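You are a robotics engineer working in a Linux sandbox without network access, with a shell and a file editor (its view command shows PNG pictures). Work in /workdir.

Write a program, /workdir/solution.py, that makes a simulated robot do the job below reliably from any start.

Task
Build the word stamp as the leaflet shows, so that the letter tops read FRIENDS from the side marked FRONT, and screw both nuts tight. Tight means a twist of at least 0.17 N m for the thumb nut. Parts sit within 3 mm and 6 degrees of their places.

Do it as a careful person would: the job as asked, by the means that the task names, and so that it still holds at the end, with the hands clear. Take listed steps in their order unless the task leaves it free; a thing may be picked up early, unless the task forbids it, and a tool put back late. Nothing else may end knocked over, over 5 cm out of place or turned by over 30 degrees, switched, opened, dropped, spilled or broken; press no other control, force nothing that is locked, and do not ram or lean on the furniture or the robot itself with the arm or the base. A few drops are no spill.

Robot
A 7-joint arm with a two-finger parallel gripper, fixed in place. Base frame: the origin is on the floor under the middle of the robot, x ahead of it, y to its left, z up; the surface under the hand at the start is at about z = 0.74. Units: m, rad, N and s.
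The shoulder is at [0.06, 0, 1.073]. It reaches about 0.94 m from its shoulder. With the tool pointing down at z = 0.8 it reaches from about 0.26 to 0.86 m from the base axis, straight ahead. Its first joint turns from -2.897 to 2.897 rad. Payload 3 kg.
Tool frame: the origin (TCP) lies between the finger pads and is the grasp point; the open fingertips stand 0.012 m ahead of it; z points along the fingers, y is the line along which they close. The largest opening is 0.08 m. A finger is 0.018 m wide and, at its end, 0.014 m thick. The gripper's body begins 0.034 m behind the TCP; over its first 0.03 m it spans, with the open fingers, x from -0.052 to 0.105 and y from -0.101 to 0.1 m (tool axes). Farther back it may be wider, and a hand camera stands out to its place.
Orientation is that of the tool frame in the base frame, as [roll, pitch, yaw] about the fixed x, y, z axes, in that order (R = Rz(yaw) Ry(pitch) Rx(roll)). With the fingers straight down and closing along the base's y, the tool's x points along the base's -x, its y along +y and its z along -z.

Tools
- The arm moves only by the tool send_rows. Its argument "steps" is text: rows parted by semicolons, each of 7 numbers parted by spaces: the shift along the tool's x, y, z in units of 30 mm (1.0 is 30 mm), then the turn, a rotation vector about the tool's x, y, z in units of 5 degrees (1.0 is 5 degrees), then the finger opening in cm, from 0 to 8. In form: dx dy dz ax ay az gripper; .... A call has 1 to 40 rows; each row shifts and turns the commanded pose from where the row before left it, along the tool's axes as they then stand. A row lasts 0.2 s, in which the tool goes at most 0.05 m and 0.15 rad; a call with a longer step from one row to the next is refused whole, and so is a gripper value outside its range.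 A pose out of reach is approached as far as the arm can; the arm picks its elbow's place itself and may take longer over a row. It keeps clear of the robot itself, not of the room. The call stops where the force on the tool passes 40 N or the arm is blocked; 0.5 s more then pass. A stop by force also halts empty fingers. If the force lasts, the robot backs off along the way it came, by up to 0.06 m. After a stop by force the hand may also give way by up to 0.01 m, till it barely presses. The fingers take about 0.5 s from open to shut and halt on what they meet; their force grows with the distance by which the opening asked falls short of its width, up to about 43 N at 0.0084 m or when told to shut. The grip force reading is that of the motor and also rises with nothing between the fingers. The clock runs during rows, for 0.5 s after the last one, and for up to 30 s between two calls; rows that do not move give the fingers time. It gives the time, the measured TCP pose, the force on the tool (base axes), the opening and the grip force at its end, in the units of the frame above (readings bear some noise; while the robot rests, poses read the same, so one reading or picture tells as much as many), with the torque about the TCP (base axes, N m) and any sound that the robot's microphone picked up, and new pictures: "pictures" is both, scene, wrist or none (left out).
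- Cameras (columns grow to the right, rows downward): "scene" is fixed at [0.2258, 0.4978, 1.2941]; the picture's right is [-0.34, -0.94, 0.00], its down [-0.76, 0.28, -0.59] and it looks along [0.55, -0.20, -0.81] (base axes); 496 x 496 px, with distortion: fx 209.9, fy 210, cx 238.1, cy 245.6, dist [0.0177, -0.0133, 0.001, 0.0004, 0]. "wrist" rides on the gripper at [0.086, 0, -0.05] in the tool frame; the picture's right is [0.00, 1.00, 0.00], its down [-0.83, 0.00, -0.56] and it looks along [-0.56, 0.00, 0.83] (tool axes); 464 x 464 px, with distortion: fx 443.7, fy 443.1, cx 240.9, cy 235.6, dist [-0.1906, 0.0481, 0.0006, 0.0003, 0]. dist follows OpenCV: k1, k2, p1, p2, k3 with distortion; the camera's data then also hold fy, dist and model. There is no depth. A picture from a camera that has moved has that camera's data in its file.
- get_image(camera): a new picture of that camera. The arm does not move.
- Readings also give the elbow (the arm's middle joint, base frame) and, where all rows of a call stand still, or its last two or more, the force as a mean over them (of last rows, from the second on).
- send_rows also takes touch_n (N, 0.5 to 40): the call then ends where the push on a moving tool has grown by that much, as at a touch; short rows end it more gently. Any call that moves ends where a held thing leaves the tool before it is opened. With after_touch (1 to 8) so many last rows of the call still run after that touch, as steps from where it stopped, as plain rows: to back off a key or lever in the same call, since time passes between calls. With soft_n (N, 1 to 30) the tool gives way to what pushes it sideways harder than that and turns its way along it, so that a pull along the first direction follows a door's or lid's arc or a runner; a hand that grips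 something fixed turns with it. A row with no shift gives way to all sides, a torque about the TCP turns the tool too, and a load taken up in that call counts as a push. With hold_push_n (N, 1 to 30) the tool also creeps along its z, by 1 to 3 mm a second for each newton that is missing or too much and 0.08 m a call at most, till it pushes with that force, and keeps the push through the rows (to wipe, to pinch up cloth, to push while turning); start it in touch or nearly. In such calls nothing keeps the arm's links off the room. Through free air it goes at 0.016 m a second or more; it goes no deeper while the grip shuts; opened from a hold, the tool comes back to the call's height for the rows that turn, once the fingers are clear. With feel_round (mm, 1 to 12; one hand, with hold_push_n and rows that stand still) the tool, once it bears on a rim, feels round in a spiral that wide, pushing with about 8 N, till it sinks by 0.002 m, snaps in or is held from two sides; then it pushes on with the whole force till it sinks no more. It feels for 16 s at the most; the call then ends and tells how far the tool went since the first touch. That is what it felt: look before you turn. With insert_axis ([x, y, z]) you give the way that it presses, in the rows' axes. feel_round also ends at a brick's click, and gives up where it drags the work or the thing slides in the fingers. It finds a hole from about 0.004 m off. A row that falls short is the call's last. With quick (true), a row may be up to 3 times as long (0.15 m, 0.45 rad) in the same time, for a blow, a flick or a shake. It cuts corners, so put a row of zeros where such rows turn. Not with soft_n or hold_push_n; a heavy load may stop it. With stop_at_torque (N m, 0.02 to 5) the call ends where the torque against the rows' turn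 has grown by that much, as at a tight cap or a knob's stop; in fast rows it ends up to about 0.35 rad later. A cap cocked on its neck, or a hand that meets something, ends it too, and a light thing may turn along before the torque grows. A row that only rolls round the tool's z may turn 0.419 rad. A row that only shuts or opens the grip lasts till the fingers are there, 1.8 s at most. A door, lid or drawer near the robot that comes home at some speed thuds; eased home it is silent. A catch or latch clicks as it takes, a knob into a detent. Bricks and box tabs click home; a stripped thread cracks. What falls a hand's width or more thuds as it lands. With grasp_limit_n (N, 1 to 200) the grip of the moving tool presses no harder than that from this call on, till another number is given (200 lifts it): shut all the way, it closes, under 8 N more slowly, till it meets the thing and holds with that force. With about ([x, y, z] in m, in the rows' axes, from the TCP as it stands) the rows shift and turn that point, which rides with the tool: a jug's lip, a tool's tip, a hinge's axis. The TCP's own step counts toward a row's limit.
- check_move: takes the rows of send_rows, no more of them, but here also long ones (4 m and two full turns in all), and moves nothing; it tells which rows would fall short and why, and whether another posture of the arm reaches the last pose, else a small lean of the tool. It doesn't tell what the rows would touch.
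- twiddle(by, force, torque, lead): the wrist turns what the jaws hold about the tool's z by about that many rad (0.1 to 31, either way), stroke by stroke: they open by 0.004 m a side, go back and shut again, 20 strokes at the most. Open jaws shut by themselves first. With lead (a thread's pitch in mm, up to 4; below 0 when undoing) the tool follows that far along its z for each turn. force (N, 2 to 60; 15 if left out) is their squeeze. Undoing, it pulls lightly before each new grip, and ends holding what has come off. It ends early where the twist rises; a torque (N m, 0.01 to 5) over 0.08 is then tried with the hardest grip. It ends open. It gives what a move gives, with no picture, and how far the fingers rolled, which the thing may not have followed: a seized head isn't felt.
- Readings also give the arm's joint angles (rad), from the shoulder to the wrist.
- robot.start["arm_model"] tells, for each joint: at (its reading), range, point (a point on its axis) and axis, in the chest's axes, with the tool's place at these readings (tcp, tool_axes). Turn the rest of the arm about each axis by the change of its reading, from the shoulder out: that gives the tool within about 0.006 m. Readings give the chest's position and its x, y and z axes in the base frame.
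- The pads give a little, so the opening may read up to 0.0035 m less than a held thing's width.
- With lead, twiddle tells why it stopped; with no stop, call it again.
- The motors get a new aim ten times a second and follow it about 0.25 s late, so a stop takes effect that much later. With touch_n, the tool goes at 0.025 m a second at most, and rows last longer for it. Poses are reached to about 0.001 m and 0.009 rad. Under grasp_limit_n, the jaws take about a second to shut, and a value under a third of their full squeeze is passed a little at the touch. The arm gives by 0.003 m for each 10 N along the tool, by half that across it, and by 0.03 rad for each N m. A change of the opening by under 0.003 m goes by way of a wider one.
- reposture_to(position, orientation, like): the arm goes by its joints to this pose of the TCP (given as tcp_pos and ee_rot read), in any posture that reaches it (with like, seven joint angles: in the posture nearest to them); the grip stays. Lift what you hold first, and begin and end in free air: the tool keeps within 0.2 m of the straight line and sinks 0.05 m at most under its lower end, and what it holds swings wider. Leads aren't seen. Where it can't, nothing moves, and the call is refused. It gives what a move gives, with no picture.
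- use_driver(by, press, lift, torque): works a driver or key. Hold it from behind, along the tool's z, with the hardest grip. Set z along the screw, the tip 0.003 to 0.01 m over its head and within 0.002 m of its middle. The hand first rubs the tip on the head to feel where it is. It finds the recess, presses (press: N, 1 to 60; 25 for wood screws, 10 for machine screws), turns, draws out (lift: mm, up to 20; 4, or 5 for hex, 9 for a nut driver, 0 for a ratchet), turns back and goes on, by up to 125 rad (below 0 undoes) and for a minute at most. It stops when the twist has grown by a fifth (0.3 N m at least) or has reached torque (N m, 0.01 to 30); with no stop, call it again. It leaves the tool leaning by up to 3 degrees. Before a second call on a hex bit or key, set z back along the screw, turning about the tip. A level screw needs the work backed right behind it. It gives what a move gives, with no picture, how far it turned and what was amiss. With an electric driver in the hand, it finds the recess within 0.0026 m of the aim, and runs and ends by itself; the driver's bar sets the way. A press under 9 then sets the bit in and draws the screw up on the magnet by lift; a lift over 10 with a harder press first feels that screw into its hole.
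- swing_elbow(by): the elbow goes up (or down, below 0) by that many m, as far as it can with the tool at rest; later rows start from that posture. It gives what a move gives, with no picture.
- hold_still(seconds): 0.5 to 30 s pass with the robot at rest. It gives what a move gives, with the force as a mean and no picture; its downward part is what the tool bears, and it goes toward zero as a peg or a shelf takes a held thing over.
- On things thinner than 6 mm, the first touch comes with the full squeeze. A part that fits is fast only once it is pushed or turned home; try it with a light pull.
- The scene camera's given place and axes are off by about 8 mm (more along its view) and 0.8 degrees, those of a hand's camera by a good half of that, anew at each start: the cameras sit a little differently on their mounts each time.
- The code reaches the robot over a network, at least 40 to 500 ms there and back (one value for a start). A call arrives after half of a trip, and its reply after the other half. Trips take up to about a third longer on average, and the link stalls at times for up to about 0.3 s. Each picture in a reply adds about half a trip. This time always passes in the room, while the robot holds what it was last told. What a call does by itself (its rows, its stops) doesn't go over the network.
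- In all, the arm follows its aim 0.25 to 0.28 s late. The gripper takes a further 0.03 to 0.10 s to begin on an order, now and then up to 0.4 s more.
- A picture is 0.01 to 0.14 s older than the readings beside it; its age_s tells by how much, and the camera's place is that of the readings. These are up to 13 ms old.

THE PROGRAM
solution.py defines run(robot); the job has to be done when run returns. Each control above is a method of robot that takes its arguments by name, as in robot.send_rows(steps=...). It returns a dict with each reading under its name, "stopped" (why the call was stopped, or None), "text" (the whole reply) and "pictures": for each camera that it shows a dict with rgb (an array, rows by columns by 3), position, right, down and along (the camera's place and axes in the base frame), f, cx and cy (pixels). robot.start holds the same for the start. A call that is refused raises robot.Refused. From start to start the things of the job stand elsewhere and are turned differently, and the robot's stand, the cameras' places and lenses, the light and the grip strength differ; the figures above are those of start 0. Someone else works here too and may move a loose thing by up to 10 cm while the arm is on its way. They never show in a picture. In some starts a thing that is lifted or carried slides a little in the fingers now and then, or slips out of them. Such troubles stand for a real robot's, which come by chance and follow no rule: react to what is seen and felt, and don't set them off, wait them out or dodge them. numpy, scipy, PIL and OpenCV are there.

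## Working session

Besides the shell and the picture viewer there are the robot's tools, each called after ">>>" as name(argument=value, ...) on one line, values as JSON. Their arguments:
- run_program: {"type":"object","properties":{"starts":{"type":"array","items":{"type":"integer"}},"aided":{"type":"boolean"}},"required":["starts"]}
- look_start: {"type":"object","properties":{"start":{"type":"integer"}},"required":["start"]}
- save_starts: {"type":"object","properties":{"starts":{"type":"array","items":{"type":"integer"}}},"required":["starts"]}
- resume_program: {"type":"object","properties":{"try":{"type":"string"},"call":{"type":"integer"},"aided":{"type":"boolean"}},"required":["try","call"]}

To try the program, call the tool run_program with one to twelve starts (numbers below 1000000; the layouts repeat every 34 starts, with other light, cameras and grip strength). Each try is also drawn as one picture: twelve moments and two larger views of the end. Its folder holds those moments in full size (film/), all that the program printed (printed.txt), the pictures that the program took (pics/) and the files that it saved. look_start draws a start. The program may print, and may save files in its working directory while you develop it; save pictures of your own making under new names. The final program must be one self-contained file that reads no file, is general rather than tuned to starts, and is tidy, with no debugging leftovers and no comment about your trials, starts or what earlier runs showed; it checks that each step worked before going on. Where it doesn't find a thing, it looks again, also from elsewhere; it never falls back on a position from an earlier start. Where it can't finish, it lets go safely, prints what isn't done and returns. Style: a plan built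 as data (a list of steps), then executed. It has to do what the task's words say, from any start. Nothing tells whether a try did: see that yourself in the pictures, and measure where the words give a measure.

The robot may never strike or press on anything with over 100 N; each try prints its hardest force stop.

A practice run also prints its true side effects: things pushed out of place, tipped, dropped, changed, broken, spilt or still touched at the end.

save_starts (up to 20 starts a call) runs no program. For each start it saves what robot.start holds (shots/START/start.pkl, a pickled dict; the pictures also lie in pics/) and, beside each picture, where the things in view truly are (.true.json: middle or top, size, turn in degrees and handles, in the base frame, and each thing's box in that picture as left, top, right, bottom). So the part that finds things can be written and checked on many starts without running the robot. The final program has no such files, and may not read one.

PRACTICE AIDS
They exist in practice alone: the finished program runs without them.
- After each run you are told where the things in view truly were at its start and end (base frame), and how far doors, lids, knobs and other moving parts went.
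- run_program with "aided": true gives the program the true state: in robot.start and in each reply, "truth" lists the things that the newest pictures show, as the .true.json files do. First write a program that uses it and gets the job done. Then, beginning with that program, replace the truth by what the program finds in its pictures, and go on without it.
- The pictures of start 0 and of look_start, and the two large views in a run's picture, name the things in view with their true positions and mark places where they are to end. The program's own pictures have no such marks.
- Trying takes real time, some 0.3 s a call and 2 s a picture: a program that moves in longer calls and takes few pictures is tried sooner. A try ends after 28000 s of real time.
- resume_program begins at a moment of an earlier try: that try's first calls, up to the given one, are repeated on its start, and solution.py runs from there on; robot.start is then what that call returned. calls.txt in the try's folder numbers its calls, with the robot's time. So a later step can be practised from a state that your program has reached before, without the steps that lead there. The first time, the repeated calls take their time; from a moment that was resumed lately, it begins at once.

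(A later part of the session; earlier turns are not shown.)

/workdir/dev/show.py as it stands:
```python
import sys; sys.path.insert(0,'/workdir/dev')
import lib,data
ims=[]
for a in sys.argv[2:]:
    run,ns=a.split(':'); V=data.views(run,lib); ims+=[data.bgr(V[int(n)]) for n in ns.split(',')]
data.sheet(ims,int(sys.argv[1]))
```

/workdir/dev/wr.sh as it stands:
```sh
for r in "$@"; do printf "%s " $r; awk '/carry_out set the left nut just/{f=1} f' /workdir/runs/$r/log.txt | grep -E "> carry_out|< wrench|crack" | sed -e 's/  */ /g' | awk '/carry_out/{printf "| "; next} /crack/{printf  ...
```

>>> run_program(starts=[154,195,204,211,213,217,218,223,224,225,227,237], aided=true)

```text
start 154: the program ran to its end; ended at 1919 s after 886 calls; force stops 0; side effects: none; picture: runs/018_start154/film.png
truly, at the start (base frame, m): red letter peg middle [0.506, -0.254, 0.758], turned -124.0 degrees; orange letter peg middle [0.548, -0.158, 0.767], turned 1.0 degrees; yellow letter peg middle [0.466, -0.103, 0.758], turned 139.0 degrees; green letter peg middle [0.686, -0.175, 0.767], turned 115.0 degrees; teal letter peg middle [0.547, 0.178, 0.758], turned -153.0 degrees; blue letter peg middle [0.784, 0.008, 0.767], turned 108.0 degrees; purple letter peg middle [0.808, 0.192, 0.75], turned 42.0 degrees; handle bar middle [0.67, -0.553, 0.765], turned 97.0 degrees; thumb nut middle [0.595, -0.418, 0.756], turned 1.0 degrees; thumb nut middle [0.589, -0.512, 0.756], turned -155.0 degrees; letter frame middle [0.623, -0.23, 0.794], turned -90.0 degrees; word stamp board middle [0.658, -0.23, 0.757], turned -90.0 degrees
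truly, at the end (base frame, m): red letter peg middle [0.623, -0.173, 0.778], turned -90.0 degrees; orange letter peg middle [0.623, -0.192, 0.778], turned -90.0 degrees; yellow letter peg middle [0.624, -0.212, 0.778], turned -90.0 degrees; green letter peg middle [0.624, -0.231, 0.778], turned -90.0 degrees; teal letter peg middle [0.624, -0.251, 0.778], turned -90.0 degrees; blue letter peg middle [0.624, -0.27, 0.778], turned -90.0 degrees; purple letter peg middle [0.624, -0.29, 0.778], turned -90.0 degrees; handle bar middle [0.624, -0.231, 0.813], turned 90.0 degrees; thumb nut middle [0.624, -0.139, 0.814], turned -34.0 degrees; thumb nut middle [0.624, -0.323, 0.814], turned 120.0 degrees; letter frame middle [0.624, -0.231, 0.794], turned -90.0 degrees; word stamp board middle [0.659, -0.231, 0.757], turned -90.0 degrees; pink letter peg middle [0.572, 0.042, 0.767], turned -90.0 degrees; grey letter peg middle [0.642, 0.042, 0.767], turned -90.0 degrees; black letter peg middle [0.712, 0.042, 0.767], turned -90.0 degrees; word stamp leaflet middle [0.929, -0.275, 0.873], turned -91.0 degrees
962 put the right nut on its stud: the right nut does not go into its place
1021 put the right nut on its stud: the right nut slipped out of the fingers
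1082 put the right nut on its stud: the right nut is not where it was seen
1112 put the right nut on its stud: the right nut is not where it was seen
1140 put the right nut on its stud: the right nut is not where it was seen
1170 put the right nut on its stud: the right nut is not where it was seen
1200 put the right nut on its stud: the right nut is not where it was seen
1919 The stamp reads FRIENDS and both nuts are tight.

start 195: the program ran to its end; ended at 1620 s after 795 calls; force stops 0; side effects: none; picture: runs/018_start195/film.png
truly, at the start (base frame, m): red letter peg middle [0.729, 0.229, 0.767], turned -167.0 degrees; orange letter peg middle [0.687, -0.108, 0.767], turned -54.0 degrees; yellow letter peg middle [0.456, -0.098, 0.758], turned 97.0 degrees; green letter peg middle [0.664, 0.261, 0.758], turned -2.0 degrees; teal letter peg middle [0.767, 0.211, 0.767], turned -101.0 degrees; blue letter peg middle [0.439, -0.213, 0.758], turned -171.0 degrees; purple letter peg middle [0.529, 0.206, 0.767], turned -10.0 degrees; handle bar middle [0.649, -0.457, 0.765], turned 78.0 degrees; thumb nut middle [0.583, -0.33, 0.756], turned 90.0 degrees; thumb nut middle [0.567, -0.419, 0.756], turned 73.0 degrees; pink letter peg middle [0.573, 0.143, 0.767], turned -90.0 degrees; grey letter peg middle [0.643, 0.143, 0.767], turned -90.0 degrees; black letter peg middle [0.713, 0.143, 0.767], turned -90.0 degrees
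truly, at the end (base frame, m): red letter peg middle [0.623, -0.071, 0.778], turned -90.0 degrees; orange letter peg middle [0.623, -0.09, 0.778], turned -90.0 degrees; yellow letter peg middle [0.623, -0.11, 0.778], turned -90.0 degrees; green letter peg middle [0.623, -0.129, 0.778], turned -90.0 degrees; teal letter peg middle [0.623, -0.149, 0.778], turned -90.0 degrees; blue letter peg middle [0.623, -0.168, 0.778], turned -90.0 degrees; purple letter peg middle [0.623, -0.188, 0.778], turned -90.0 degrees; handle bar middle [0.624, -0.129, 0.813], turned -90.0 degrees; thumb nut middle [0.624, -0.037, 0.814], turned -133.0 degrees; thumb nut middle [0.623, -0.221, 0.814], turned -62.0 degrees; letter frame middle [0.623, -0.129, 0.794], turned -90.0 degrees; word stamp board middle [0.658, -0.13, 0.757], turned -90.0 degrees; pink letter peg middle [0.573, 0.143, 0.767], turned -90.0 degrees; grey letter peg middle [0.643, 0.143, 0.767], turned -90.0 degrees; black letter peg middle [0.713, 0.143, 0.767], turned -90.0 degrees; word stamp leaflet middle [0.917, -0.115, 0.873], turned -86.0 degrees
463 set peg N in its socket: the peg N slipped out of the fingers
891 put the right nut on its stud: the right nut slipped out of the fingers
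1620 The stamp reads FRIENDS and both nuts are tight.

start 204: the program ran to its end; ended at 1661 s after 792 calls; force stops 0; side effects: none; picture: runs/018_start204/film.png
truly, at the start (base frame, m): red letter peg middle [0.541, 0.212, 0.758], turned -36.0 degrees; orange letter peg middle [0.503, 0.516, 0.767], turned -114.0 degrees; yellow letter peg middle [0.467, 0.483, 0.767], turned 7.0 degrees; green letter peg middle [0.388, 0.716, 0.767], turned -106.0 degrees; teal letter peg middle [0.363, 0.297, 0.758], turned 132.0 degrees; blue letter peg middle [0.504, 0.671, 0.767], turned -28.0 degrees; purple letter peg middle [0.249, 0.581, 0.767], turned -62.0 degrees; handle bar middle [0.648, 0.477, 0.765], turned 126.0 degrees; thumb nut middle [0.697, 0.223, 0.756], turned -4.0 degrees; thumb nut middle [0.73, 0.165, 0.756], turned 135.0 degrees; letter frame middle [0.568, 0.384, 0.794], turned -45.0 degrees
truly, at the end (base frame, m): red letter peg middle [0.528, 0.425, 0.778], turned -45.0 degrees; orange letter peg middle [0.541, 0.412, 0.778], turned -45.0 degrees; yellow letter peg middle [0.555, 0.398, 0.778], turned -45.0 degrees; green letter peg middle [0.568, 0.384, 0.778], turned -45.0 degrees; teal letter peg middle [0.582, 0.37, 0.778], turned -45.0 degrees; blue letter peg middle [0.596, 0.356, 0.778], turned -45.0 degrees; purple letter peg middle [0.609, 0.342, 0.778], turned -45.0 degrees; handle bar middle [0.569, 0.384, 0.813], turned -45.0 degrees; thumb nut middle [0.633, 0.318, 0.814], turned -46.0 degrees; thumb nut middle [0.504, 0.449, 0.814], turned -161.0 degrees; letter frame middle [0.568, 0.384, 0.794], turned -45.0 degrees; word stamp board middle [0.593, 0.409, 0.757], turned -45.0 degrees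; pink letter peg middle [0.34, 0.542, 0.767], turned -45.0 degrees; grey letter peg middle [0.389, 0.591, 0.767], turned -45.0 degrees; black letter peg middle [0.439, 0.641, 0.767], turned -45.0 degrees; word stamp leaflet middle [0.793, 0.579, 0.873], turned -45.0 degrees
352 set peg I in its socket: the peg I slipped out of the fingers
876 lay the handle bar over the studs: the handle bar slipped out of the fingers
1660 The stamp reads FRIENDS and both nuts are tight.

start 211: the program ran to its end; ended at 1541 s after 757 calls; force stops 0; side effects: none; picture: runs/018_start211/film.png
truly, at the start (base frame, m): red letter peg middle [0.691, -0.019, 0.767], turned 107.0 degrees; orange letter peg middle [0.704, -0.201, 0.767], turned 175.0 degrees; yellow letter peg middle [0.373, 0.067, 0.758], turned 99.0 degrees; green letter peg middle [0.763, 0.167, 0.767], turned -58.0 degrees; teal letter peg middle [0.463, -0.018, 0.758], turned -131.0 degrees; blue letter peg middle [0.455, -0.082, 0.758], turned 117.0 degrees; purple letter peg middle [0.76, 0.23, 0.758], turned 27.0 degrees; handle bar middle [0.744, -0.391, 0.765], turned 81.0 degrees; thumb nut middle [0.583, -0.38, 0.756], turned 90.0 degrees; thumb nut middle [0.567, -0.433, 0.756], turned 56.0 degrees; letter frame middle [0.623, -0.18, 0.794], turned -90.0 degrees
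truly, at the end (base frame, m): red letter peg middle [0.624, -0.122, 0.778], turned -90.0 degrees; orange letter peg middle [0.624, -0.141, 0.778], turned -90.0 degrees; yellow letter peg middle [0.623, -0.16, 0.778], turned -90.0 degrees; green letter peg middle [0.623, -0.18, 0.778], turned -91.0 degrees; teal letter peg middle [0.623, -0.2, 0.778], turned -91.0 degrees; blue letter peg middle [0.623, -0.219, 0.778], turned -90.0 degrees; purple letter peg middle [0.623, -0.238, 0.778], turned -91.0 degrees; handle bar middle [0.623, -0.18, 0.813], turned -90.0 degrees; thumb nut middle [0.624, -0.088, 0.814], turned -127.0 degrees; thumb nut middle [0.623, -0.272, 0.814], turned 71.0 degrees; letter frame middle [0.623, -0.18, 0.794], turned -90.0 degrees; word stamp board middle [0.658, -0.18, 0.757], turned -90.0 degrees; pink letter peg middle [0.573, 0.093, 0.767], turned -90.0 degrees; grey letter peg middle [0.643, 0.093, 0.767], turned -90.0 degrees; black letter peg middle [0.713, 0.093, 0.767], turned -90.0 degrees; word stamp leaflet middle [0.919, -0.192, 0.873], turned -91.0 degrees
1540 The stamp reads FRIENDS and both nuts are tight.

start 213: the program ran to its end; ended at 1599 s after 730 calls; force stops 0; side effects: none; picture: runs/018_start213/film.png
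truly, at the start (base frame, m): red letter peg middle [0.475, 0.264, 0.758], turned 124.0 degrees; orange letter peg middle [0.501, 0.534, 0.767], turned 13.0 degrees; yellow letter peg middle [0.536, 0.506, 0.767], turned -20.0 degrees; green letter peg middle [0.439, 0.738, 0.767], turned -119.0 degrees; teal letter peg middle [0.287, 0.71, 0.758], turned 109.0 degrees; blue letter peg middle [0.688, 0.438, 0.767], turned -73.0 degrees; purple letter peg middle [0.21, 0.692, 0.758], turned -101.0 degrees; handle bar middle [0.742, 0.069, 0.765], turned 138.0 degrees; thumb nut middle [0.687, 0.194, 0.756], turned 49.0 degrees; thumb nut middle [0.73, 0.165, 0.756], turned 135.0 degrees
truly, at the end (base frame, m): red letter peg middle [0.526, 0.426, 0.778], turned -45.0 degrees; orange letter peg middle [0.54, 0.412, 0.778], turned -45.0 degrees; yellow letter peg middle [0.554, 0.398, 0.778], turned -45.0 degrees; green letter peg middle [0.567, 0.384, 0.778], turned -45.0 degrees; teal letter peg middle [0.581, 0.37, 0.778], turned -45.0 degrees; blue letter peg middle [0.595, 0.357, 0.778], turned -45.0 degrees; purple letter peg middle [0.609, 0.343, 0.778], turned -45.0 degrees; handle bar middle [0.568, 0.385, 0.813], turned 135.0 degrees; thumb nut middle [0.632, 0.319, 0.814], turned -79.0 degrees; thumb nut middle [0.503, 0.45, 0.814], turned -135.0 degrees; letter frame middle [0.568, 0.384, 0.794], turned -45.0 degrees; word stamp board middle [0.593, 0.409, 0.757], turned -45.0 degrees; pink letter peg middle [0.339, 0.542, 0.767], turned -45.0 degrees; grey letter peg middle [0.389, 0.591, 0.767], turned -45.0 degrees; word stamp leaflet middle [0.762, 0.578, 0.873], turned -45.0 degrees; black letter peg middle [0.438, 0.641, 0.767], turned -45.0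 degrees
1599 The stamp reads FRIENDS and both nuts are tight.

start 217: the program ran to its end; ended at 1802 s after 789 calls; force stops 0; side effects: none; picture: runs/018_start217/film.png
truly, at the start (base frame, m): red letter peg middle [0.643, 0.197, 0.767], turned -148.0 degrees; orange letter peg middle [0.209, 0.379, 0.758], turned 106.0 degrees; yellow letter peg middle [0.555, 0.191, 0.758], turned 167.0 degrees; green letter peg middle [0.394, 0.418, 0.767], turned -85.0 degrees; teal letter peg middle [0.39, 0.583, 0.767], turned 28.0 degrees; blue letter peg middle [0.361, 0.555, 0.767], turned 29.0 degrees; purple letter peg middle [0.607, 0.511, 0.767], turned -134.0 degrees; handle bar middle [0.832, 0.27, 0.765], turned 138.0 degrees; thumb nut middle [0.754, 0.129, 0.756], turned -167.0 degrees; thumb nut middle [0.801, 0.094, 0.756], turned 135.0 degrees; pink letter peg middle [0.41, 0.471, 0.767], turned -45.0 degrees; grey letter peg middle [0.46, 0.52, 0.767], turned -45.0 degrees
truly, at the end (base frame, m): red letter peg middle [0.598, 0.354, 0.778], turned -46.0 degrees; orange letter peg middle [0.611, 0.34, 0.778], turned -45.0 degrees; yellow letter peg middle [0.625, 0.327, 0.778], turned -45.0 degrees; green letter peg middle [0.639, 0.313, 0.778], turned -45.0 degrees; teal letter peg middle [0.652, 0.299, 0.778], turned -46.0 degrees; blue letter peg middle [0.666, 0.285, 0.778], turned -45.0 degrees; purple letter peg middle [0.68, 0.271, 0.778], turned -45.0 degrees; handle bar middle [0.639, 0.313, 0.813], turned 135.0 degrees; thumb nut middle [0.574, 0.378, 0.814], turned 107.0 degrees; thumb nut middle [0.703, 0.248, 0.814], turned -19.0 degrees; letter frame middle [0.639, 0.313, 0.794], turned -45.0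 degrees; word stamp board middle [0.663, 0.338, 0.757], turned -45.0 degrees; pink letter peg middle [0.41, 0.471, 0.767], turned -45.0 degrees; grey letter peg middle [0.46, 0.52, 0.767], turned -45.0 degrees; black letter peg middle [0.509, 0.57, 0.767], turned -45.0 degrees; word stamp leaflet middle [0.856, 0.523, 0.873], turned -45.0 degrees
1801 The stamp reads FRIENDS and both nuts are tight.

start 218: the program ran to its end; ended at 1817 s after 801 calls; force stops 0; side effects: none; picture: runs/018_start218/film.png
truly, at the start (base frame, m): red letter peg middle [0.713, -0.028, 0.767], turned 28.0 degrees; orange letter peg middle [0.596, -0.083, 0.767], turned -128.0 degrees; yellow letter peg middle [0.726, 0.129, 0.767], turned -7.0 degrees; green letter peg middle [0.713, -0.204, 0.767], turned 71.0 degrees; teal letter peg middle [0.743, -0.114, 0.767], turned -14.0 degrees; blue letter peg middle [0.762, -0.066, 0.767], turned -91.0 degrees; purple letter peg middle [0.685, -0.109, 0.767], turned 113.0 degrees; handle bar middle [0.499, -0.43, 0.763], turned -69.0 degrees; thumb nut middle [0.583, -0.43, 0.756], turned 90.0 degrees; thumb nut middle [0.583, -0.5, 0.756], turned 90.0 degrees
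truly, at the end (base frame, m): red letter peg middle [0.623, -0.171, 0.778], turned -90.0 degrees; orange letter peg middle [0.623, -0.192, 0.778], turned -90.0 degrees; yellow letter peg middle [0.623, -0.211, 0.778], turned -90.0 degrees; green letter peg middle [0.623, -0.23, 0.778], turned -90.0 degrees; teal letter peg middle [0.623, -0.25, 0.778], turned -91.0 degrees; blue letter peg middle [0.623, -0.269, 0.778], turned -91.0 degrees; purple letter peg middle [0.623, -0.289, 0.778], turned -90.0 degrees; handle bar middle [0.624, -0.231, 0.813], turned -90.0 degrees; thumb nut middle [0.624, -0.138, 0.814], turned -154.0 degrees; thumb nut middle [0.623, -0.322, 0.814], turned -146.0 degrees; letter frame middle [0.623, -0.23, 0.794], turned -90.0 degrees; word stamp board middle [0.658, -0.23, 0.757], turned -90.0 degrees; pink letter peg middle [0.573, 0.043, 0.767], turned -90.0 degrees; grey letter peg middle [0.643, 0.043, 0.767], turned -90.0 degrees; black letter peg middle [0.713, 0.043, 0.767], turned -90.0 degrees; word stamp leaflet middle [0.915, -0.177, 0.873], turned -89.0 degrees
259 set peg F in its socket: the peg F slipped out of the fingers
984 lay the handle bar over the studs: the handle bar is not where it was seen
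1817 The stamp reads FRIENDS and both nuts are tight.

start 223: the program ran to its end; ended at 1372 s after 651 calls; force stops 0; side effects: none; picture: runs/018_start223/film.png
truly, at the start (base frame, m): red letter peg middle [0.45, 0.364, 0.767], turned -126.0 degrees; orange letter peg middle [0.67, 0.491, 0.767], turned -72.0 degrees; yellow letter peg middle [0.431, 0.692, 0.767], turned 101.0 degrees; green letter peg middle [0.266, 0.47, 0.758], turned -147.0 degrees; teal letter peg middle [0.605, 0.544, 0.767], turned -22.0 degrees; blue letter peg middle [0.689, 0.394, 0.767], turned 172.0 degrees; purple letter peg middle [0.397, 0.722, 0.758], turned 144.0 degrees; handle bar middle [0.55, 0.216, 0.761], turned 121.0 degrees; thumb nut middle [0.716, 0.179, 0.756], turned 135.0 degrees; thumb nut middle [0.766, 0.107, 0.756], turned 102.0 degrees; pink letter peg middle [0.375, 0.506, 0.767], turned -45.0 degrees; grey letter peg middle [0.424, 0.556, 0.767], turned -45.0 degrees; black letter peg middle [0.474, 0.605, 0.767], turned -45.0 degrees; letter frame middle [0.603, 0.349, 0.794], turned -45.0 degrees; word stamp board middle [0.628, 0.373, 0.757], turned -45.0 degrees
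truly, at the end (base frame, m): red letter peg middle [0.562, 0.39, 0.778], turned -45.0 degrees; orange letter peg middle [0.576, 0.376, 0.778], turned -45.0 degrees; yellow letter peg middle [0.59, 0.362, 0.778], turned -45.0 degrees; green letter peg middle [0.603, 0.348, 0.778], turned -45.0 degrees; teal letter peg middle [0.617, 0.335, 0.778], turned -45.0 degrees; blue letter peg middle [0.631, 0.321, 0.778], turned -45.0 degrees; purple letter peg middle [0.645, 0.307, 0.778], turned -45.0 degrees; handle bar middle [0.604, 0.348, 0.813], turned 135.0 degrees; thumb nut middle [0.539, 0.414, 0.814], turned 36.0 degrees; thumb nut middle [0.668, 0.283, 0.814], turned 141.0 degrees; letter frame middle [0.603, 0.348, 0.794], turned -45.0 degrees; word stamp board middle [0.628, 0.373, 0.757], turned -45.0 degrees; pink letter peg middle [0.375, 0.506, 0.767], turned -45.0 degrees; grey letter peg middle [0.424, 0.556, 0.767], turned -45.0 degrees; word stamp leaflet middle [0.852, 0.524, 0.873], turned -43.0 degrees
1372 The stamp reads FRIENDS and both nuts are tight.

start 224: the program ran to its end; ended at 1531 s after 722 calls; force stops 0; side effects: none; picture: runs/018_start224/film.png
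truly, at the start (base frame, m): red letter peg middle [0.704, 0.345, 0.767], turned 87.0 degrees; orange letter peg middle [0.55, 0.29, 0.767], turned 151.0 degrees; yellow letter peg middle [0.345, 0.562, 0.758], turned 109.0 degrees; green letter peg middle [0.575, 0.497, 0.767], turned 87.0 degrees; teal letter peg middle [0.642, 0.491, 0.767], turned 85.0 degrees; blue letter peg middle [0.617, 0.083, 0.758], turned -61.0 degrees; purple letter peg middle [0.581, 0.579, 0.767], turned 77.0 degrees; handle bar middle [0.759, 0.017, 0.762], turned -29.0 degrees; thumb nut middle [0.787, 0.108, 0.756], turned 135.0 degrees; thumb nut middle [0.822, 0.059, 0.756], turned 10.0 degrees; letter frame middle [0.674, 0.278, 0.794], turned -45.0 degrees; word stamp board middle [0.699, 0.303, 0.757], turned -45.0 degrees
truly, at the end (base frame, m): red letter peg middle [0.632, 0.319, 0.778], turned -44.0 degrees; orange letter peg middle [0.646, 0.305, 0.778], turned -45.0 degrees; yellow letter peg middle [0.66, 0.292, 0.778], turned -45.0 degrees; green letter peg middle [0.674, 0.278, 0.778], turned -45.0 degrees; teal letter peg middle [0.687, 0.264, 0.778], turned -44.0 degrees; blue letter peg middle [0.701, 0.251, 0.778], turned -44.0 degrees; purple letter peg middle [0.715, 0.237, 0.778], turned -45.0 degrees; handle bar middle [0.673, 0.279, 0.813], turned -44.0 degrees; thumb nut middle [0.608, 0.343, 0.814], turned -91.0 degrees; thumb nut middle [0.739, 0.213, 0.814], turned -160.0 degrees; letter frame middle [0.673, 0.278, 0.794], turned -45.0 degrees; word stamp board middle [0.698, 0.303, 0.757], turned -45.0 degrees; pink letter peg middle [0.445, 0.436, 0.767], turned -45.0 degrees; grey letter peg middle [0.495, 0.485, 0.767], turned -45.0 degrees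; black letter peg middle [0.544, 0.535, 0.767], turned -45.0 degrees; word stamp leaflet middle [0.838, 0.521, 0.873], turned -42.0 degrees
1531 The stamp reads FRIENDS and both nuts are tight.

start 225: the program ran to its end; ended at 1474 s after 721 calls; force stops 0; side effects: none; picture: runs/018_start225/film.png
truly, at the start (base frame, m): red letter peg middle [0.282, 0.455, 0.758], turned 149.0 degrees; orange letter peg middle [0.542, 0.588, 0.767], turned 148.0 degrees; yellow letter peg middle [0.491, 0.55, 0.767], turned 38.0 degrees; green letter peg middle [0.227, 0.409, 0.758], turned -26.0 degrees; teal letter peg middle [0.438, 0.419, 0.767], turned -11.0 degrees; blue letter peg middle [0.632, 0.532, 0.767], turned 3.0 degrees; purple letter peg middle [0.396, 0.313, 0.758], turned 2.0 degrees; handle bar middle [0.614, 0.474, 0.765], turned 135.0 degrees; thumb nut middle [0.681, 0.214, 0.756], turned 135.0 degrees; thumb nut middle [0.741, 0.156, 0.756], turned 130.0 degrees; letter frame middle [0.568, 0.384, 0.794], turned -45.0 degrees; word stamp board middle [0.593, 0.409, 0.757], turned -45.0 degrees; pink letter peg middle [0.339, 0.542, 0.767], turned -45.0 degrees; grey letter peg middle [0.389, 0.591, 0.767], turned -45.0 degrees
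truly, at the end (base frame, m): red letter peg middle [0.527, 0.426, 0.778], turned -45.0 degrees; orange letter peg middle [0.541, 0.412, 0.778], turned -45.0 degrees; yellow letter peg middle [0.554, 0.398, 0.778], turned -45.0 degrees; green letter peg middle [0.568, 0.384, 0.778], turned -45.0 degrees; teal letter peg middle [0.582, 0.37, 0.778], turned -45.0 degrees; blue letter peg middle [0.596, 0.357, 0.778], turned -45.0 degrees; purple letter peg middle [0.61, 0.343, 0.778], turned -45.0 degrees; handle bar middle [0.569, 0.384, 0.813], turned 135.0 degrees; thumb nut middle [0.504, 0.45, 0.814], turned -14.0 degrees; thumb nut middle [0.633, 0.319, 0.814], turned 160.0 degrees; letter frame middle [0.568, 0.384, 0.794], turned -45.0 degrees; word stamp board middle [0.593, 0.409, 0.757], turned -45.0 degrees; pink letter peg middle [0.34, 0.541, 0.767], turned -45.0 degrees; grey letter peg middle [0.389, 0.591, 0.767], turned -45.0 degrees; black letter peg middle [0.439, 0.64, 0.767], turned -45.0 degrees; word stamp leaflet middle [0.781, 0.595, 0.873], turned -44.0 degrees
1474 The stamp reads FRIENDS and both nuts are tight.

start 227: the program ran to its end; ended at 1384 s after 691 calls; force stops 0; side effects: none; picture: runs/018_start227/film.png
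truly, at the start (base frame, m): red letter peg middle [0.564, -0.285, 0.767], turned 148.0 degrees; orange letter peg middle [0.677, -0.203, 0.767], turned -141.0 degrees; yellow letter peg middle [0.715, -0.361, 0.767], turned 103.0 degrees; green letter peg middle [0.492, 0.154, 0.758], turned 109.0 degrees; teal letter peg middle [0.772, -0.139, 0.767], turned -45.0 degrees; blue letter peg middle [0.5, -0.211, 0.758], turned 107.0 degrees; purple letter peg middle [0.688, 0.095, 0.767], turned 150.0 degrees; handle bar middle [0.653, -0.528, 0.765], turned 95.0 degrees; thumb nut middle [0.602, -0.414, 0.756], turned 2.0 degrees; thumb nut middle [0.588, -0.483, 0.756], turned 46.0 degrees
truly, at the end (base frame, m): red letter peg middle [0.623, -0.172, 0.778], turned -90.0 degrees; orange letter peg middle [0.623, -0.192, 0.778], turned -91.0 degrees; yellow letter peg middle [0.623, -0.212, 0.778], turned -91.0 degrees; green letter peg middle [0.624, -0.231, 0.778], turned -90.0 degrees; teal letter peg middle [0.623, -0.251, 0.778], turned -90.0 degrees; blue letter peg middle [0.623, -0.27, 0.778], turned -90.0 degrees; purple letter peg middle [0.623, -0.289, 0.778], turned -90.0 degrees; handle bar middle [0.624, -0.231, 0.813], turned -90.0 degrees; thumb nut middle [0.624, -0.139, 0.814], turned -41.0 degrees; thumb nut middle [0.623, -0.323, 0.814], turned 67.0 degrees; letter frame middle [0.623, -0.231, 0.794], turned -90.0 degrees; word stamp board middle [0.658, -0.23, 0.757], turned -90.0 degrees; pink letter peg middle [0.573, 0.043, 0.767], turned -90.0 degrees; grey letter peg middle [0.643, 0.043, 0.767], turned -90.0 degrees; black letter peg middle [0.713, 0.043, 0.767], turned -90.0 degrees; word stamp leaflet middle [0.928, -0.23,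 0.873], turned -90.0 degrees
1384 The stamp reads FRIENDS and both nuts are tight.

start 237: the program ran to its end; ended at 1471 s after 659 calls; force stops 1, the hardest at 40 N; side effects: none; picture: runs/018_start237/film.png
truly, at the start (base frame, m): red letter peg middle [0.716, -0.043, 0.767], turned -7.0 degrees; orange letter peg middle [0.697, 0.076, 0.767], turned -50.0 degrees; yellow letter peg middle [0.608, 0.022, 0.767], turned -25.0 degrees; green letter peg middle [0.723, 0.321, 0.758], turned 29.0 degrees; teal letter peg middle [0.676, -0.094, 0.767], turned 42.0 degrees; blue letter peg middle [0.52, 0.215, 0.767], turned 69.0 degrees; purple letter peg middle [0.459, -0.004, 0.758], turned -121.0 degrees; handle bar middle [0.749, -0.244, 0.765], turned -84.0 degrees; thumb nut middle [0.568, -0.31, 0.756], turned -13.0 degrees; thumb nut middle [0.583, -0.4, 0.756], turned 90.0 degrees; letter frame middle [0.623, -0.13, 0.794], turned -90.0 degrees; word stamp board middle [0.658, -0.13, 0.757], turned -90.0 degrees
truly, at the end (base frame, m): red letter peg middle [0.623, -0.071, 0.778], turned -90.0 degrees; orange letter peg middle [0.622, -0.09, 0.778], turned -90.0 degrees; yellow letter peg middle [0.622, -0.11, 0.778], turned -90.0 degrees; green letter peg middle [0.622, -0.129, 0.778], turned -90.0 degrees; teal letter peg middle [0.622, -0.149, 0.778], turned -90.0 degrees; blue letter peg middle [0.622, -0.168, 0.778], turned -90.0 degrees; purple letter peg middle [0.622, -0.188, 0.778], turned -90.0 degrees; handle bar middle [0.623, -0.13, 0.813], turned -90.0 degrees; thumb nut middle [0.623, -0.038, 0.814], turned 45.0 degrees; thumb nut middle [0.622, -0.222, 0.814], turned -68.0 degrees; letter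 frame middle [0.623, -0.13, 0.794], turned -90.0 degrees; word stamp board middle [0.657, -0.13, 0.757], turned -90.0 degrees; pink letter peg middle [0.572, 0.143, 0.767], turned -90.0 degrees; grey letter peg middle [0.642, 0.143, 0.767], turned -90.0 degrees; black letter peg middle [0.713, 0.143, 0.767], turned -90.0 degrees; word stamp leaflet middle [0.919, -0.148, 0.873], turned -87.0 degrees
1470 The stamp reads FRIENDS and both nuts are tight.
```

```bash
cd /workdir/dev; sh wr.sh $(cd ../runs; ls -d 018_*); grep -n -B6 -A6 -E "STOP.*(40 N|passed|blocked|limit)" ../runs/018_start237/log.txt | sed -e 's/  */ /g' | cut -c1-220 | head -30; grep -h STOP ../runs/018_start237/log.txt | sed -e 's/.*STOP [a-z]* //' -e 's/stopped in row [0-9]*: //' | cut -c1-60 | sort | uniq -c
```

```text
018_start154 | . . . . . T24 . | . . . . . T2 . | T39 . | T0 . | ff22.9
018_start195 | . . . . . T30 . | . . . . . T4 . | T2 . | T0 . | ff23.8
018_start204 | T14 . | . . . . T84 . | T23 . | T23 . | ff29.9
018_start211 | . . . . . T24 . | . . . . . T9 . | T41 . | T-0 . | ff24.6
018_start213 | . . . . . T22 . | . . . . . T7 . | T9 . | T11 . | ff31.9
018_start217 | . . T40 . | . . . . . T12 . | T28 . | T1 . | ff22.0
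018_start218 | . . . . . T45 . | . . . . . T2 . | T10 . | T0 . | ff32.6
018_start223 | . . . . . T36 . | . . . . . T18 . | T3 . | T16 . | ff28.6
018_start224 | . . . . . T30 . | . . . . . T6 . | T13 . | T4 . | ff28.0
018_start225 | . . . . . T45 . | . . . . . T7 . | T13 . | T-0 . | ff25.5
018_start227 | . . . . . T29 . | . . . . . T10 . | T4 . | T1 . | ff22.3
018_start237 | . . . . . T30 . | . . . . . T4 . | T10 . | T1 . | ff25.1
82- 278.2 < fit_board v42 0.0020 = ([0.0 -0.3 0.1 h0.0 t0.0] 0.7654) T<0.0 -2.1 15.1 y-0 t0> 
83- 284.3 < settle [-36.1 0.0 39.9 h-0.0 t180.0] = None at[-36.4 0.2 39.5 h-0.0 t180.0] F[0.0, 0.2, 0.9] gap23.5 
84- 286.6 STOP send stopped in row 8: the force on the tool changed by as much as was asked; the commanded pos at[-36.6 0.1 28.0 h-0.0 t180.0] F[0.1, -0.6, 0.5] gap23.5
85- 286.6 < nudge (0 0 -0.0253) 0.0020 touch_n=3 = stopped in row 8: the force on the tool changed by as much as was asked; the commanded pos at[-36.6 0.1 28.0 h-0.0 t180.0] F[0.1, -0.6, 0.5] gap23.5 
86- 287.6 look v43 held c[-39.5, 0.3, 14.9] T<-39.0 -0.5 15.1 y1 t1> [-39.5 0.3 33.3 h-0.0 t0.0]
87- 287.6 < sag v43 peg R = -0.0010 
88: 303.4 STOP send stopped in row 10: the force on the tool passed its limit at 40 N (the readings are from a at[-37.3 -0.3 12.6 h0.1 t179.5] F[-0.5, -0.6, 0.1] gap23.5
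89- 303.4 < feel 0.0040 = None at[-37.3 -0.3 12.6 h0.1 t179.5] F[-0.5, -0.6, 0.1] gap23.5 
90- 304.3 look v44 held c[-39.9, -0.2, -0.8] T<-40.0 -1.5 0.1 y1 t0> [-39.8 -0.1 17.6 h0.1 t0.5]
91- 304.3 < sag v44 peg R = 0.0106 
92- 304.3 > let_go 0.0338 
93- 306.9 < grip 0.0338 = None at[-36.8 -0.1 12.6 h0.1 t179.5] F[0.0, -0.3, -0.3] gap33.4 
94- 308.6 > inspect peg R 
      2 it sank and bears again, or is held from two sides; the comm
      4 the force on the tool changed by as much as was asked; the c
      1 the force on the tool passed its limit at 40 N (the readings
      4 the torque grew by the amount asked; the commanded pose is n
```

```bash
cd /workdir/runs; awk '$1+0>=905 && $1+0<=1115' 018_start154/log.txt | grep -v -E "grip|fit_board|> |< shows" | sed -e 's/  */ /g' -e 's/the force on the tool changed by as much as was asked; the commanded pos/TOUCH/' | cut -c1-190 | head -48
```

```text
 911.4 < settle [281.5 -32.0 -14.6 h152.4 t180.0] = None at[281.5 -32.0 -14.4 h152.2 t179.9] F[0.2, 0.0, -0.5] gap35.5 
 914.9 < nudge (0 0 0.0200) 0.0050 = None at[281.7 -32.0 5.5 h152.2 t179.9] F[0.0, 0.0, 0.6] gap20.0 
 920.8 < sag v98 right nut = -0.0023 
 927.2 < settle [92.0 0.5 68.0 h-90.0 t180.0] = None at[92.1 0.4 68.8 h-89.8 t179.9] F[0.0, -0.7, -0.6] gap20.0 
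 928.1 < sag v99 right nut = -0.0034 
 933.3 < settle [92.0 0.5 64.6 h-90.0 t180.0] = None at[92.2 0.6 64.2 h-89.8 t179.9] F[-0.4, -0.6, -0.1] gap20.0 
 934.8 STOP send stopped in row 5: TOUCH at[92.2 0.6 60.3 h-89.8 t179.9] F[0.4, -0.4, 0.5] gap20.0
 934.8 < nudge (0 0 -0.0175) 0.0020 touch_n=3 = stopped in row 5: TOUCH at[92.2 0.6 60.3 h-89.8 t179.9] F[0.4, -0.4, 0.5] gap20.0 
 935.7 < sag v100 right nut = 0.0010 
 942.1 STOP send stopped in row 10: it sank and bears again, or is held from two sides; the commanded pose at[91.5 4.2 55.0 h-89.8 t179.9] F[0.6, 0.1, 0.0] gap20.0
 942.1 < feel 0.0040 = None at[91.5 4.2 55.0 h-89.8 t179.9] F[0.6, 0.1, 0.0] gap20.0 
 943.0 < sag v101 right nut = 0.0007 
 944.9 < nudge (0 0 0.0150) = None at[91.6 4.0 70.3 h-89.8 t179.9] F[0.2, 0.2, -0.2] gap20.0 
 946.9 < settle [92.0 0.5 64.6 h-90.0 t180.0] = None at[92.0 0.6 64.2 h-89.8 t179.9] F[0.3, -0.9, -0.1] gap20.0 
 947.7 < sag v102 right nut = -0.0001 
 950.2 < settle [92.0 0.5 64.6 h-90.0 t180.0] = None at[92.1 0.7 64.1 h-89.8 t179.9] F[0.0, -0.5, -0.4] gap20.0 
 952.0 STOP send stopped in row 5: TOUCH at[92.0 0.6 60.0 h-89.8 t179.9] F[-0.7, 1.1, 0.8] gap20.0
 952.0 < nudge (0 0 -0.0175) 0.0020 touch_n=3 = stopped in row 5: TOUCH at[92.0 0.6 60.0 h-89.8 t179.9] F[-0.7, 1.1, 0.8] gap20.0 
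 952.8 < sag v103 right nut = -0.0001 
 959.4 STOP send stopped in row 10: it sank and bears again, or is held from two sides; the commanded pose at[90.8 4.8 54.9 h-89.8 t179.9] F[-0.5, -0.2, 1.4] gap20.0
 959.4 < feel 0.0040 = None at[90.8 4.8 54.9 h-89.8 t179.9] F[-0.5, -0.2, 1.4] gap20.0 
 960.2 < sag v104 right nut = 0.0001 
 962.1 < nudge (0 0 0.0150) = None at[90.7 4.7 68.9 h-89.8 t179.9] F[0.2, -1.1, -0.3] gap20.0 
 962.1 ! insert Trouble('the right nut does not go into its place')
 962.1 PRINT put the right nut on its stud: the right nut does not go into its place
 962.1 < spot_for right nut = [120.0 -170.0 -39.0 h120.0 t0.0] 
 975.6 < settle [120.5 -170.1 -12.4 h165.0 t180.0] = None at[120.8 -170.4 -12.7 h165.2 t179.8] F[0.1, 0.5, -0.8] gap20.0 
 978.3 STOP send stopped in row 10: the force on the tool changed by as much as was asked; the commanded po at[120.0 -171.0 -24.0 h165.2 t179.8] F[-0.3, 1.3, 1.0] gap20.0
 978.3 < nudge (0 0 -0.0165) 0.0015 touch_n=2 = stopped in row 10: the force on the tool changed by as much as was asked; the commanded po at[120.0 -171.0 -24.0 h165.2 t179.8] F[-0.3, 1.3, 1
 992.6 < choose_hold right nut True = Hold(c0.4 w22 o36 fits1 rest0 [0.0 0.0 0.0 h180.0 t180.0]) 
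 1012.0 < settle [123.8 -171.2 -23.4 h132.7 t180.0] = None at[123.7 -171.2 -23.6 h132.7 t179.9] F[-0.9, 0.2, -0.1] gap35.5 
 1015.1 < nudge (0 0 0.0200) 0.0050 = None at[124.3 -170.5 -3.6 h132.7 t179.9] F[-0.1, 1.1, -0.4] gap21.3 
 1020.9 STOP swing the held thing left the tool; the commanded pose is now the measured one at[93.1 -3.0 99.5 h-91.6 t179.8] F[-0.8, 0.2, -0.5] gap0.0
 1020.9 ! insert Trouble('the right nut slipped out of the fingers')
 1020.9 PRINT put the right nut on its stud: the right nut slipped out of the fingers
 1043.5 < survey = (v108 v109 v110 v111) 
 1052.8 < choose_hold right nut True = Hold(c0.4 w22 o36 fits1 rest0 [0.0 0.0 0.0 h180.0 t180.0]) 
 1082.1 ! pick_up Trouble('the right nut is not where it was seen')
 1082.1 PRINT put the right nut on its stud: the right nut is not where it was seen
 1082.1 < choose_hold right nut True = Hold(c1.8 w22 o36 fits1 rest0 [0.0 0.0 3.0 h150.0 t180.0]) 
 1112.3 ! pick_up Trouble('the right nut is not where it was seen')
 1112.3 PRINT put the right nut on its stud: the right nut is not where it was seen
 1112.3 < choose_hold right nut True = Hold(c2.4 w22 o36 fits1 rest0 [0.0 0.0 0.0 h45.0 t180.0]) 
```

```bash
cd /workdir/runs; awk '$1+0>=895 && $1+0<=1215' 018_start154/log.txt | grep -E "look v|follow|recognise|shows" | sed -e 's/  */ /g' | cut -c1-200 | head -30; cd ../dev; python3 show.py 4 018_start154:97,98,99,101,116,117,118,119
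```

```text
 895.8 < shows left nut [-92.1 -0.6 49.8 h30.0 t0.5] 0.9559 = True agree0.89 readNone c[-92.1, -0.5, 42.3] T<-93.2 0.2 41.5 y69 t0> 
 906.2 < shows right nut [281.5 -32.0 -14.6 h107.4 t0.0] 0.7361 = True agree0.97 readNone c[281.5, -32.0, -22.1] T<280.9 -32.4 -22.5 y-65 t0> 
 906.2 < follow v97 right nut = [281.5 -32.0 -14.6 h107.4 t0.0] c[281.5, -32.0, -22.1] T<280.9 -32.4 -22.5 y-65 t0> 
 920.8 look v98 held c[92.8, -0.2, 92.3] T<91.8 4.9 92.5 y68 t3> [92.8 -0.2 99.8 h-135.0 t0.1]
 928.1 look v99 held c[92.1, 0.1, 61.0] T<90.9 5.3 61.5 y69 t3> [92.1 0.1 68.5 h-134.8 t0.1]
 935.7 look v100 held c[91.9, -0.2, 56.2] T<91.0 5.4 53.5 y69 t3> [91.9 -0.2 63.7 h-134.8 t0.1]
 943.0 look v101 held c[91.6, 3.8, 51.0] T<90.1 9.4 48.5 y68 t1> [91.6 3.8 58.5 h-134.8 t0.1]
 947.7 look v102 held c[91.9, -0.1, 59.9] T<91.0 5.4 57.5 y68 t1> [91.9 -0.1 67.4 h-134.8 t0.1]
 952.8 look v103 held c[92.2, 0.2, 56.0] T<91.2 5.6 53.5 y68 t1> [92.2 0.3 63.5 h-134.8 t0.1]
 960.2 look v104 held c[90.8, 4.3, 50.6] T<89.2 9.6 47.5 y68 t1> [90.8 4.3 58.1 h-134.8 t0.1]
 992.6 < shows right nut [124.1 -172.0 -23.8 h-47.3 t1.1] 0.9485 = True agree0.63 readNone c[124.0, -171.8, -31.3] T<122.7 -171.5 -31.5 y-37 t0> 
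 992.6 < recognise (v105 v106) right nut [120.0 -170.0 -24.0 h120.0 t0.0] = ([124.0 -171.9 -23.8 h-47.3 t0.0] 0.9485) c[124.0, -171.9, -31.3] T<122.7 -171.5 -31.5 y-37 t0> 
 1007.8 < shows right nut [123.8 -171.2 -23.4 h-47.3 t0.0] 0.7917 = True agree0.81 readNone c[123.8, -171.2, -30.9] T<122.7 -171.5 -31.5 y-37 t0> 
 1007.8 < follow v107 right nut = [123.8 -171.2 -23.4 h-47.3 t0.0] c[123.8, -171.2, -30.9] T<122.7 -171.5 -31.5 y-37 t0> 
 1052.8 < shows right nut [109.0 -41.6 -7.2 h-81.2 t1.7] 0.9632 = True agree0.71 readNone c[108.8, -41.4, -14.7] T<108.1 -41.5 -14.5 y76 t1> 
 1052.8 < recognise (v114 v115) right nut [111.0 -42.0 -7.0 h0.0 t0.0] = ([108.9 -41.5 -7.2 h-81.1 t0.0] 0.9632) c[108.9, -41.5, -14.7] T<108.1 -41.5 -14.5 y76 t1> 
 1064.5 < shows right nut [109.6 -41.6 -7.2 h-81.0 t0.0] 0.7500 = False agree-0.90 readNone c[109.6, -41.6, -14.7] T<108.1 -41.5 -14.5 y76 t1> 
 1064.5 < follow v116 right nut = None T<-92.8 0.1 41.5 y69 t0> T<108.1 -41.5 -14.5 y76 t1> 
 1082.1 < shows right nut [109.0 -41.7 -7.1 h-32.6 t1.9] 0.9412 = True agree0.81 readNone c[108.9, -41.6, -14.6] T<108.1 -41.5 -14.5 y76 t1> 
 1082.1 < recognise (v117 v118) right nut [108.9 -41.5 -7.2 h-81.1 t0.0] = ([108.9 -41.6 -7.1 h-32.7 t0.0] 0.9412) c[108.9, -41.6, -14.6] T<108.1 -41.5 -14.5 y76 t1> 
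 1098.5 < shows right nut [108.9 -41.5 -7.1 h-32.7 t0.0] 0.7692 = False agree-0.64 readNone c[108.9, -41.5, -14.6] T<108.1 -41.5 -14.5 y76 t1> 
 1098.5 < follow v119 right nut = None T<-92.8 0.1 41.5 y69 t0> T<108.1 -41.5 -14.5 y76 t1> 
 1112.3 < shows right nut [109.0 -41.8 -7.4 h49.6 t1.7] 0.9632 = True agree0.83 readNone c[108.9, -41.7, -14.9] T<108.1 -41.5 -14.5 y76 t1> 
 1112.3 < recognise (v120 v121) right nut [108.9 -41.6 -7.1 h-32.7 t0.0] = ([108.9 -41.7 -7.4 h49.6 t0.0] 0.9632) c[108.9, -41.7, -14.9] T<108.1 -41.5 -14.5 y76 t1> 
 1124.5 < shows right nut [109.5 -41.8 -7.4 h49.5 t0.0] 0.7188 = False agree-0.57 readNone c[109.5, -41.8, -14.9] T<108.1 -41.5 -14.5 y76 t1> 
 1124.5 < follow v122 right nut = None T<-92.8 0.1 41.5 y69 t0> T<108.1 -41.5 -14.5 y76 t1> 
 1140.0 < shows right nut [109.1 -41.7 -7.2 h27.3 t1.6] 0.9338 = True agree0.78 readNone c[109.0, -41.5, -14.7] T<108.1 -41.5 -14.5 y76 t1> 
 1140.0 < recognise (v123 v124) right nut [108.9 -41.7 -7.4 h49.6 t0.0] = ([109.0 -41.5 -7.2 h27.3 t0.0] 0.9338) c[109.0, -41.5, -14.7] T<108.1 -41.5 -14.5 y76 t1> 
 1156.8 < shows right nut [108.9 -41.6 -7.2 h27.3 t0.0] 0.7333 = False agree-0.61 readNone c[108.9, -41.6, -14.7] T<108.1 -41.5 -14.5 y76 t1> 
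 1156.8 < follow v125 right nut = None T<-92.8 0.1 41.5 y69 t0> T<108.1 -41.5 -14.5 y76 t1> 
```

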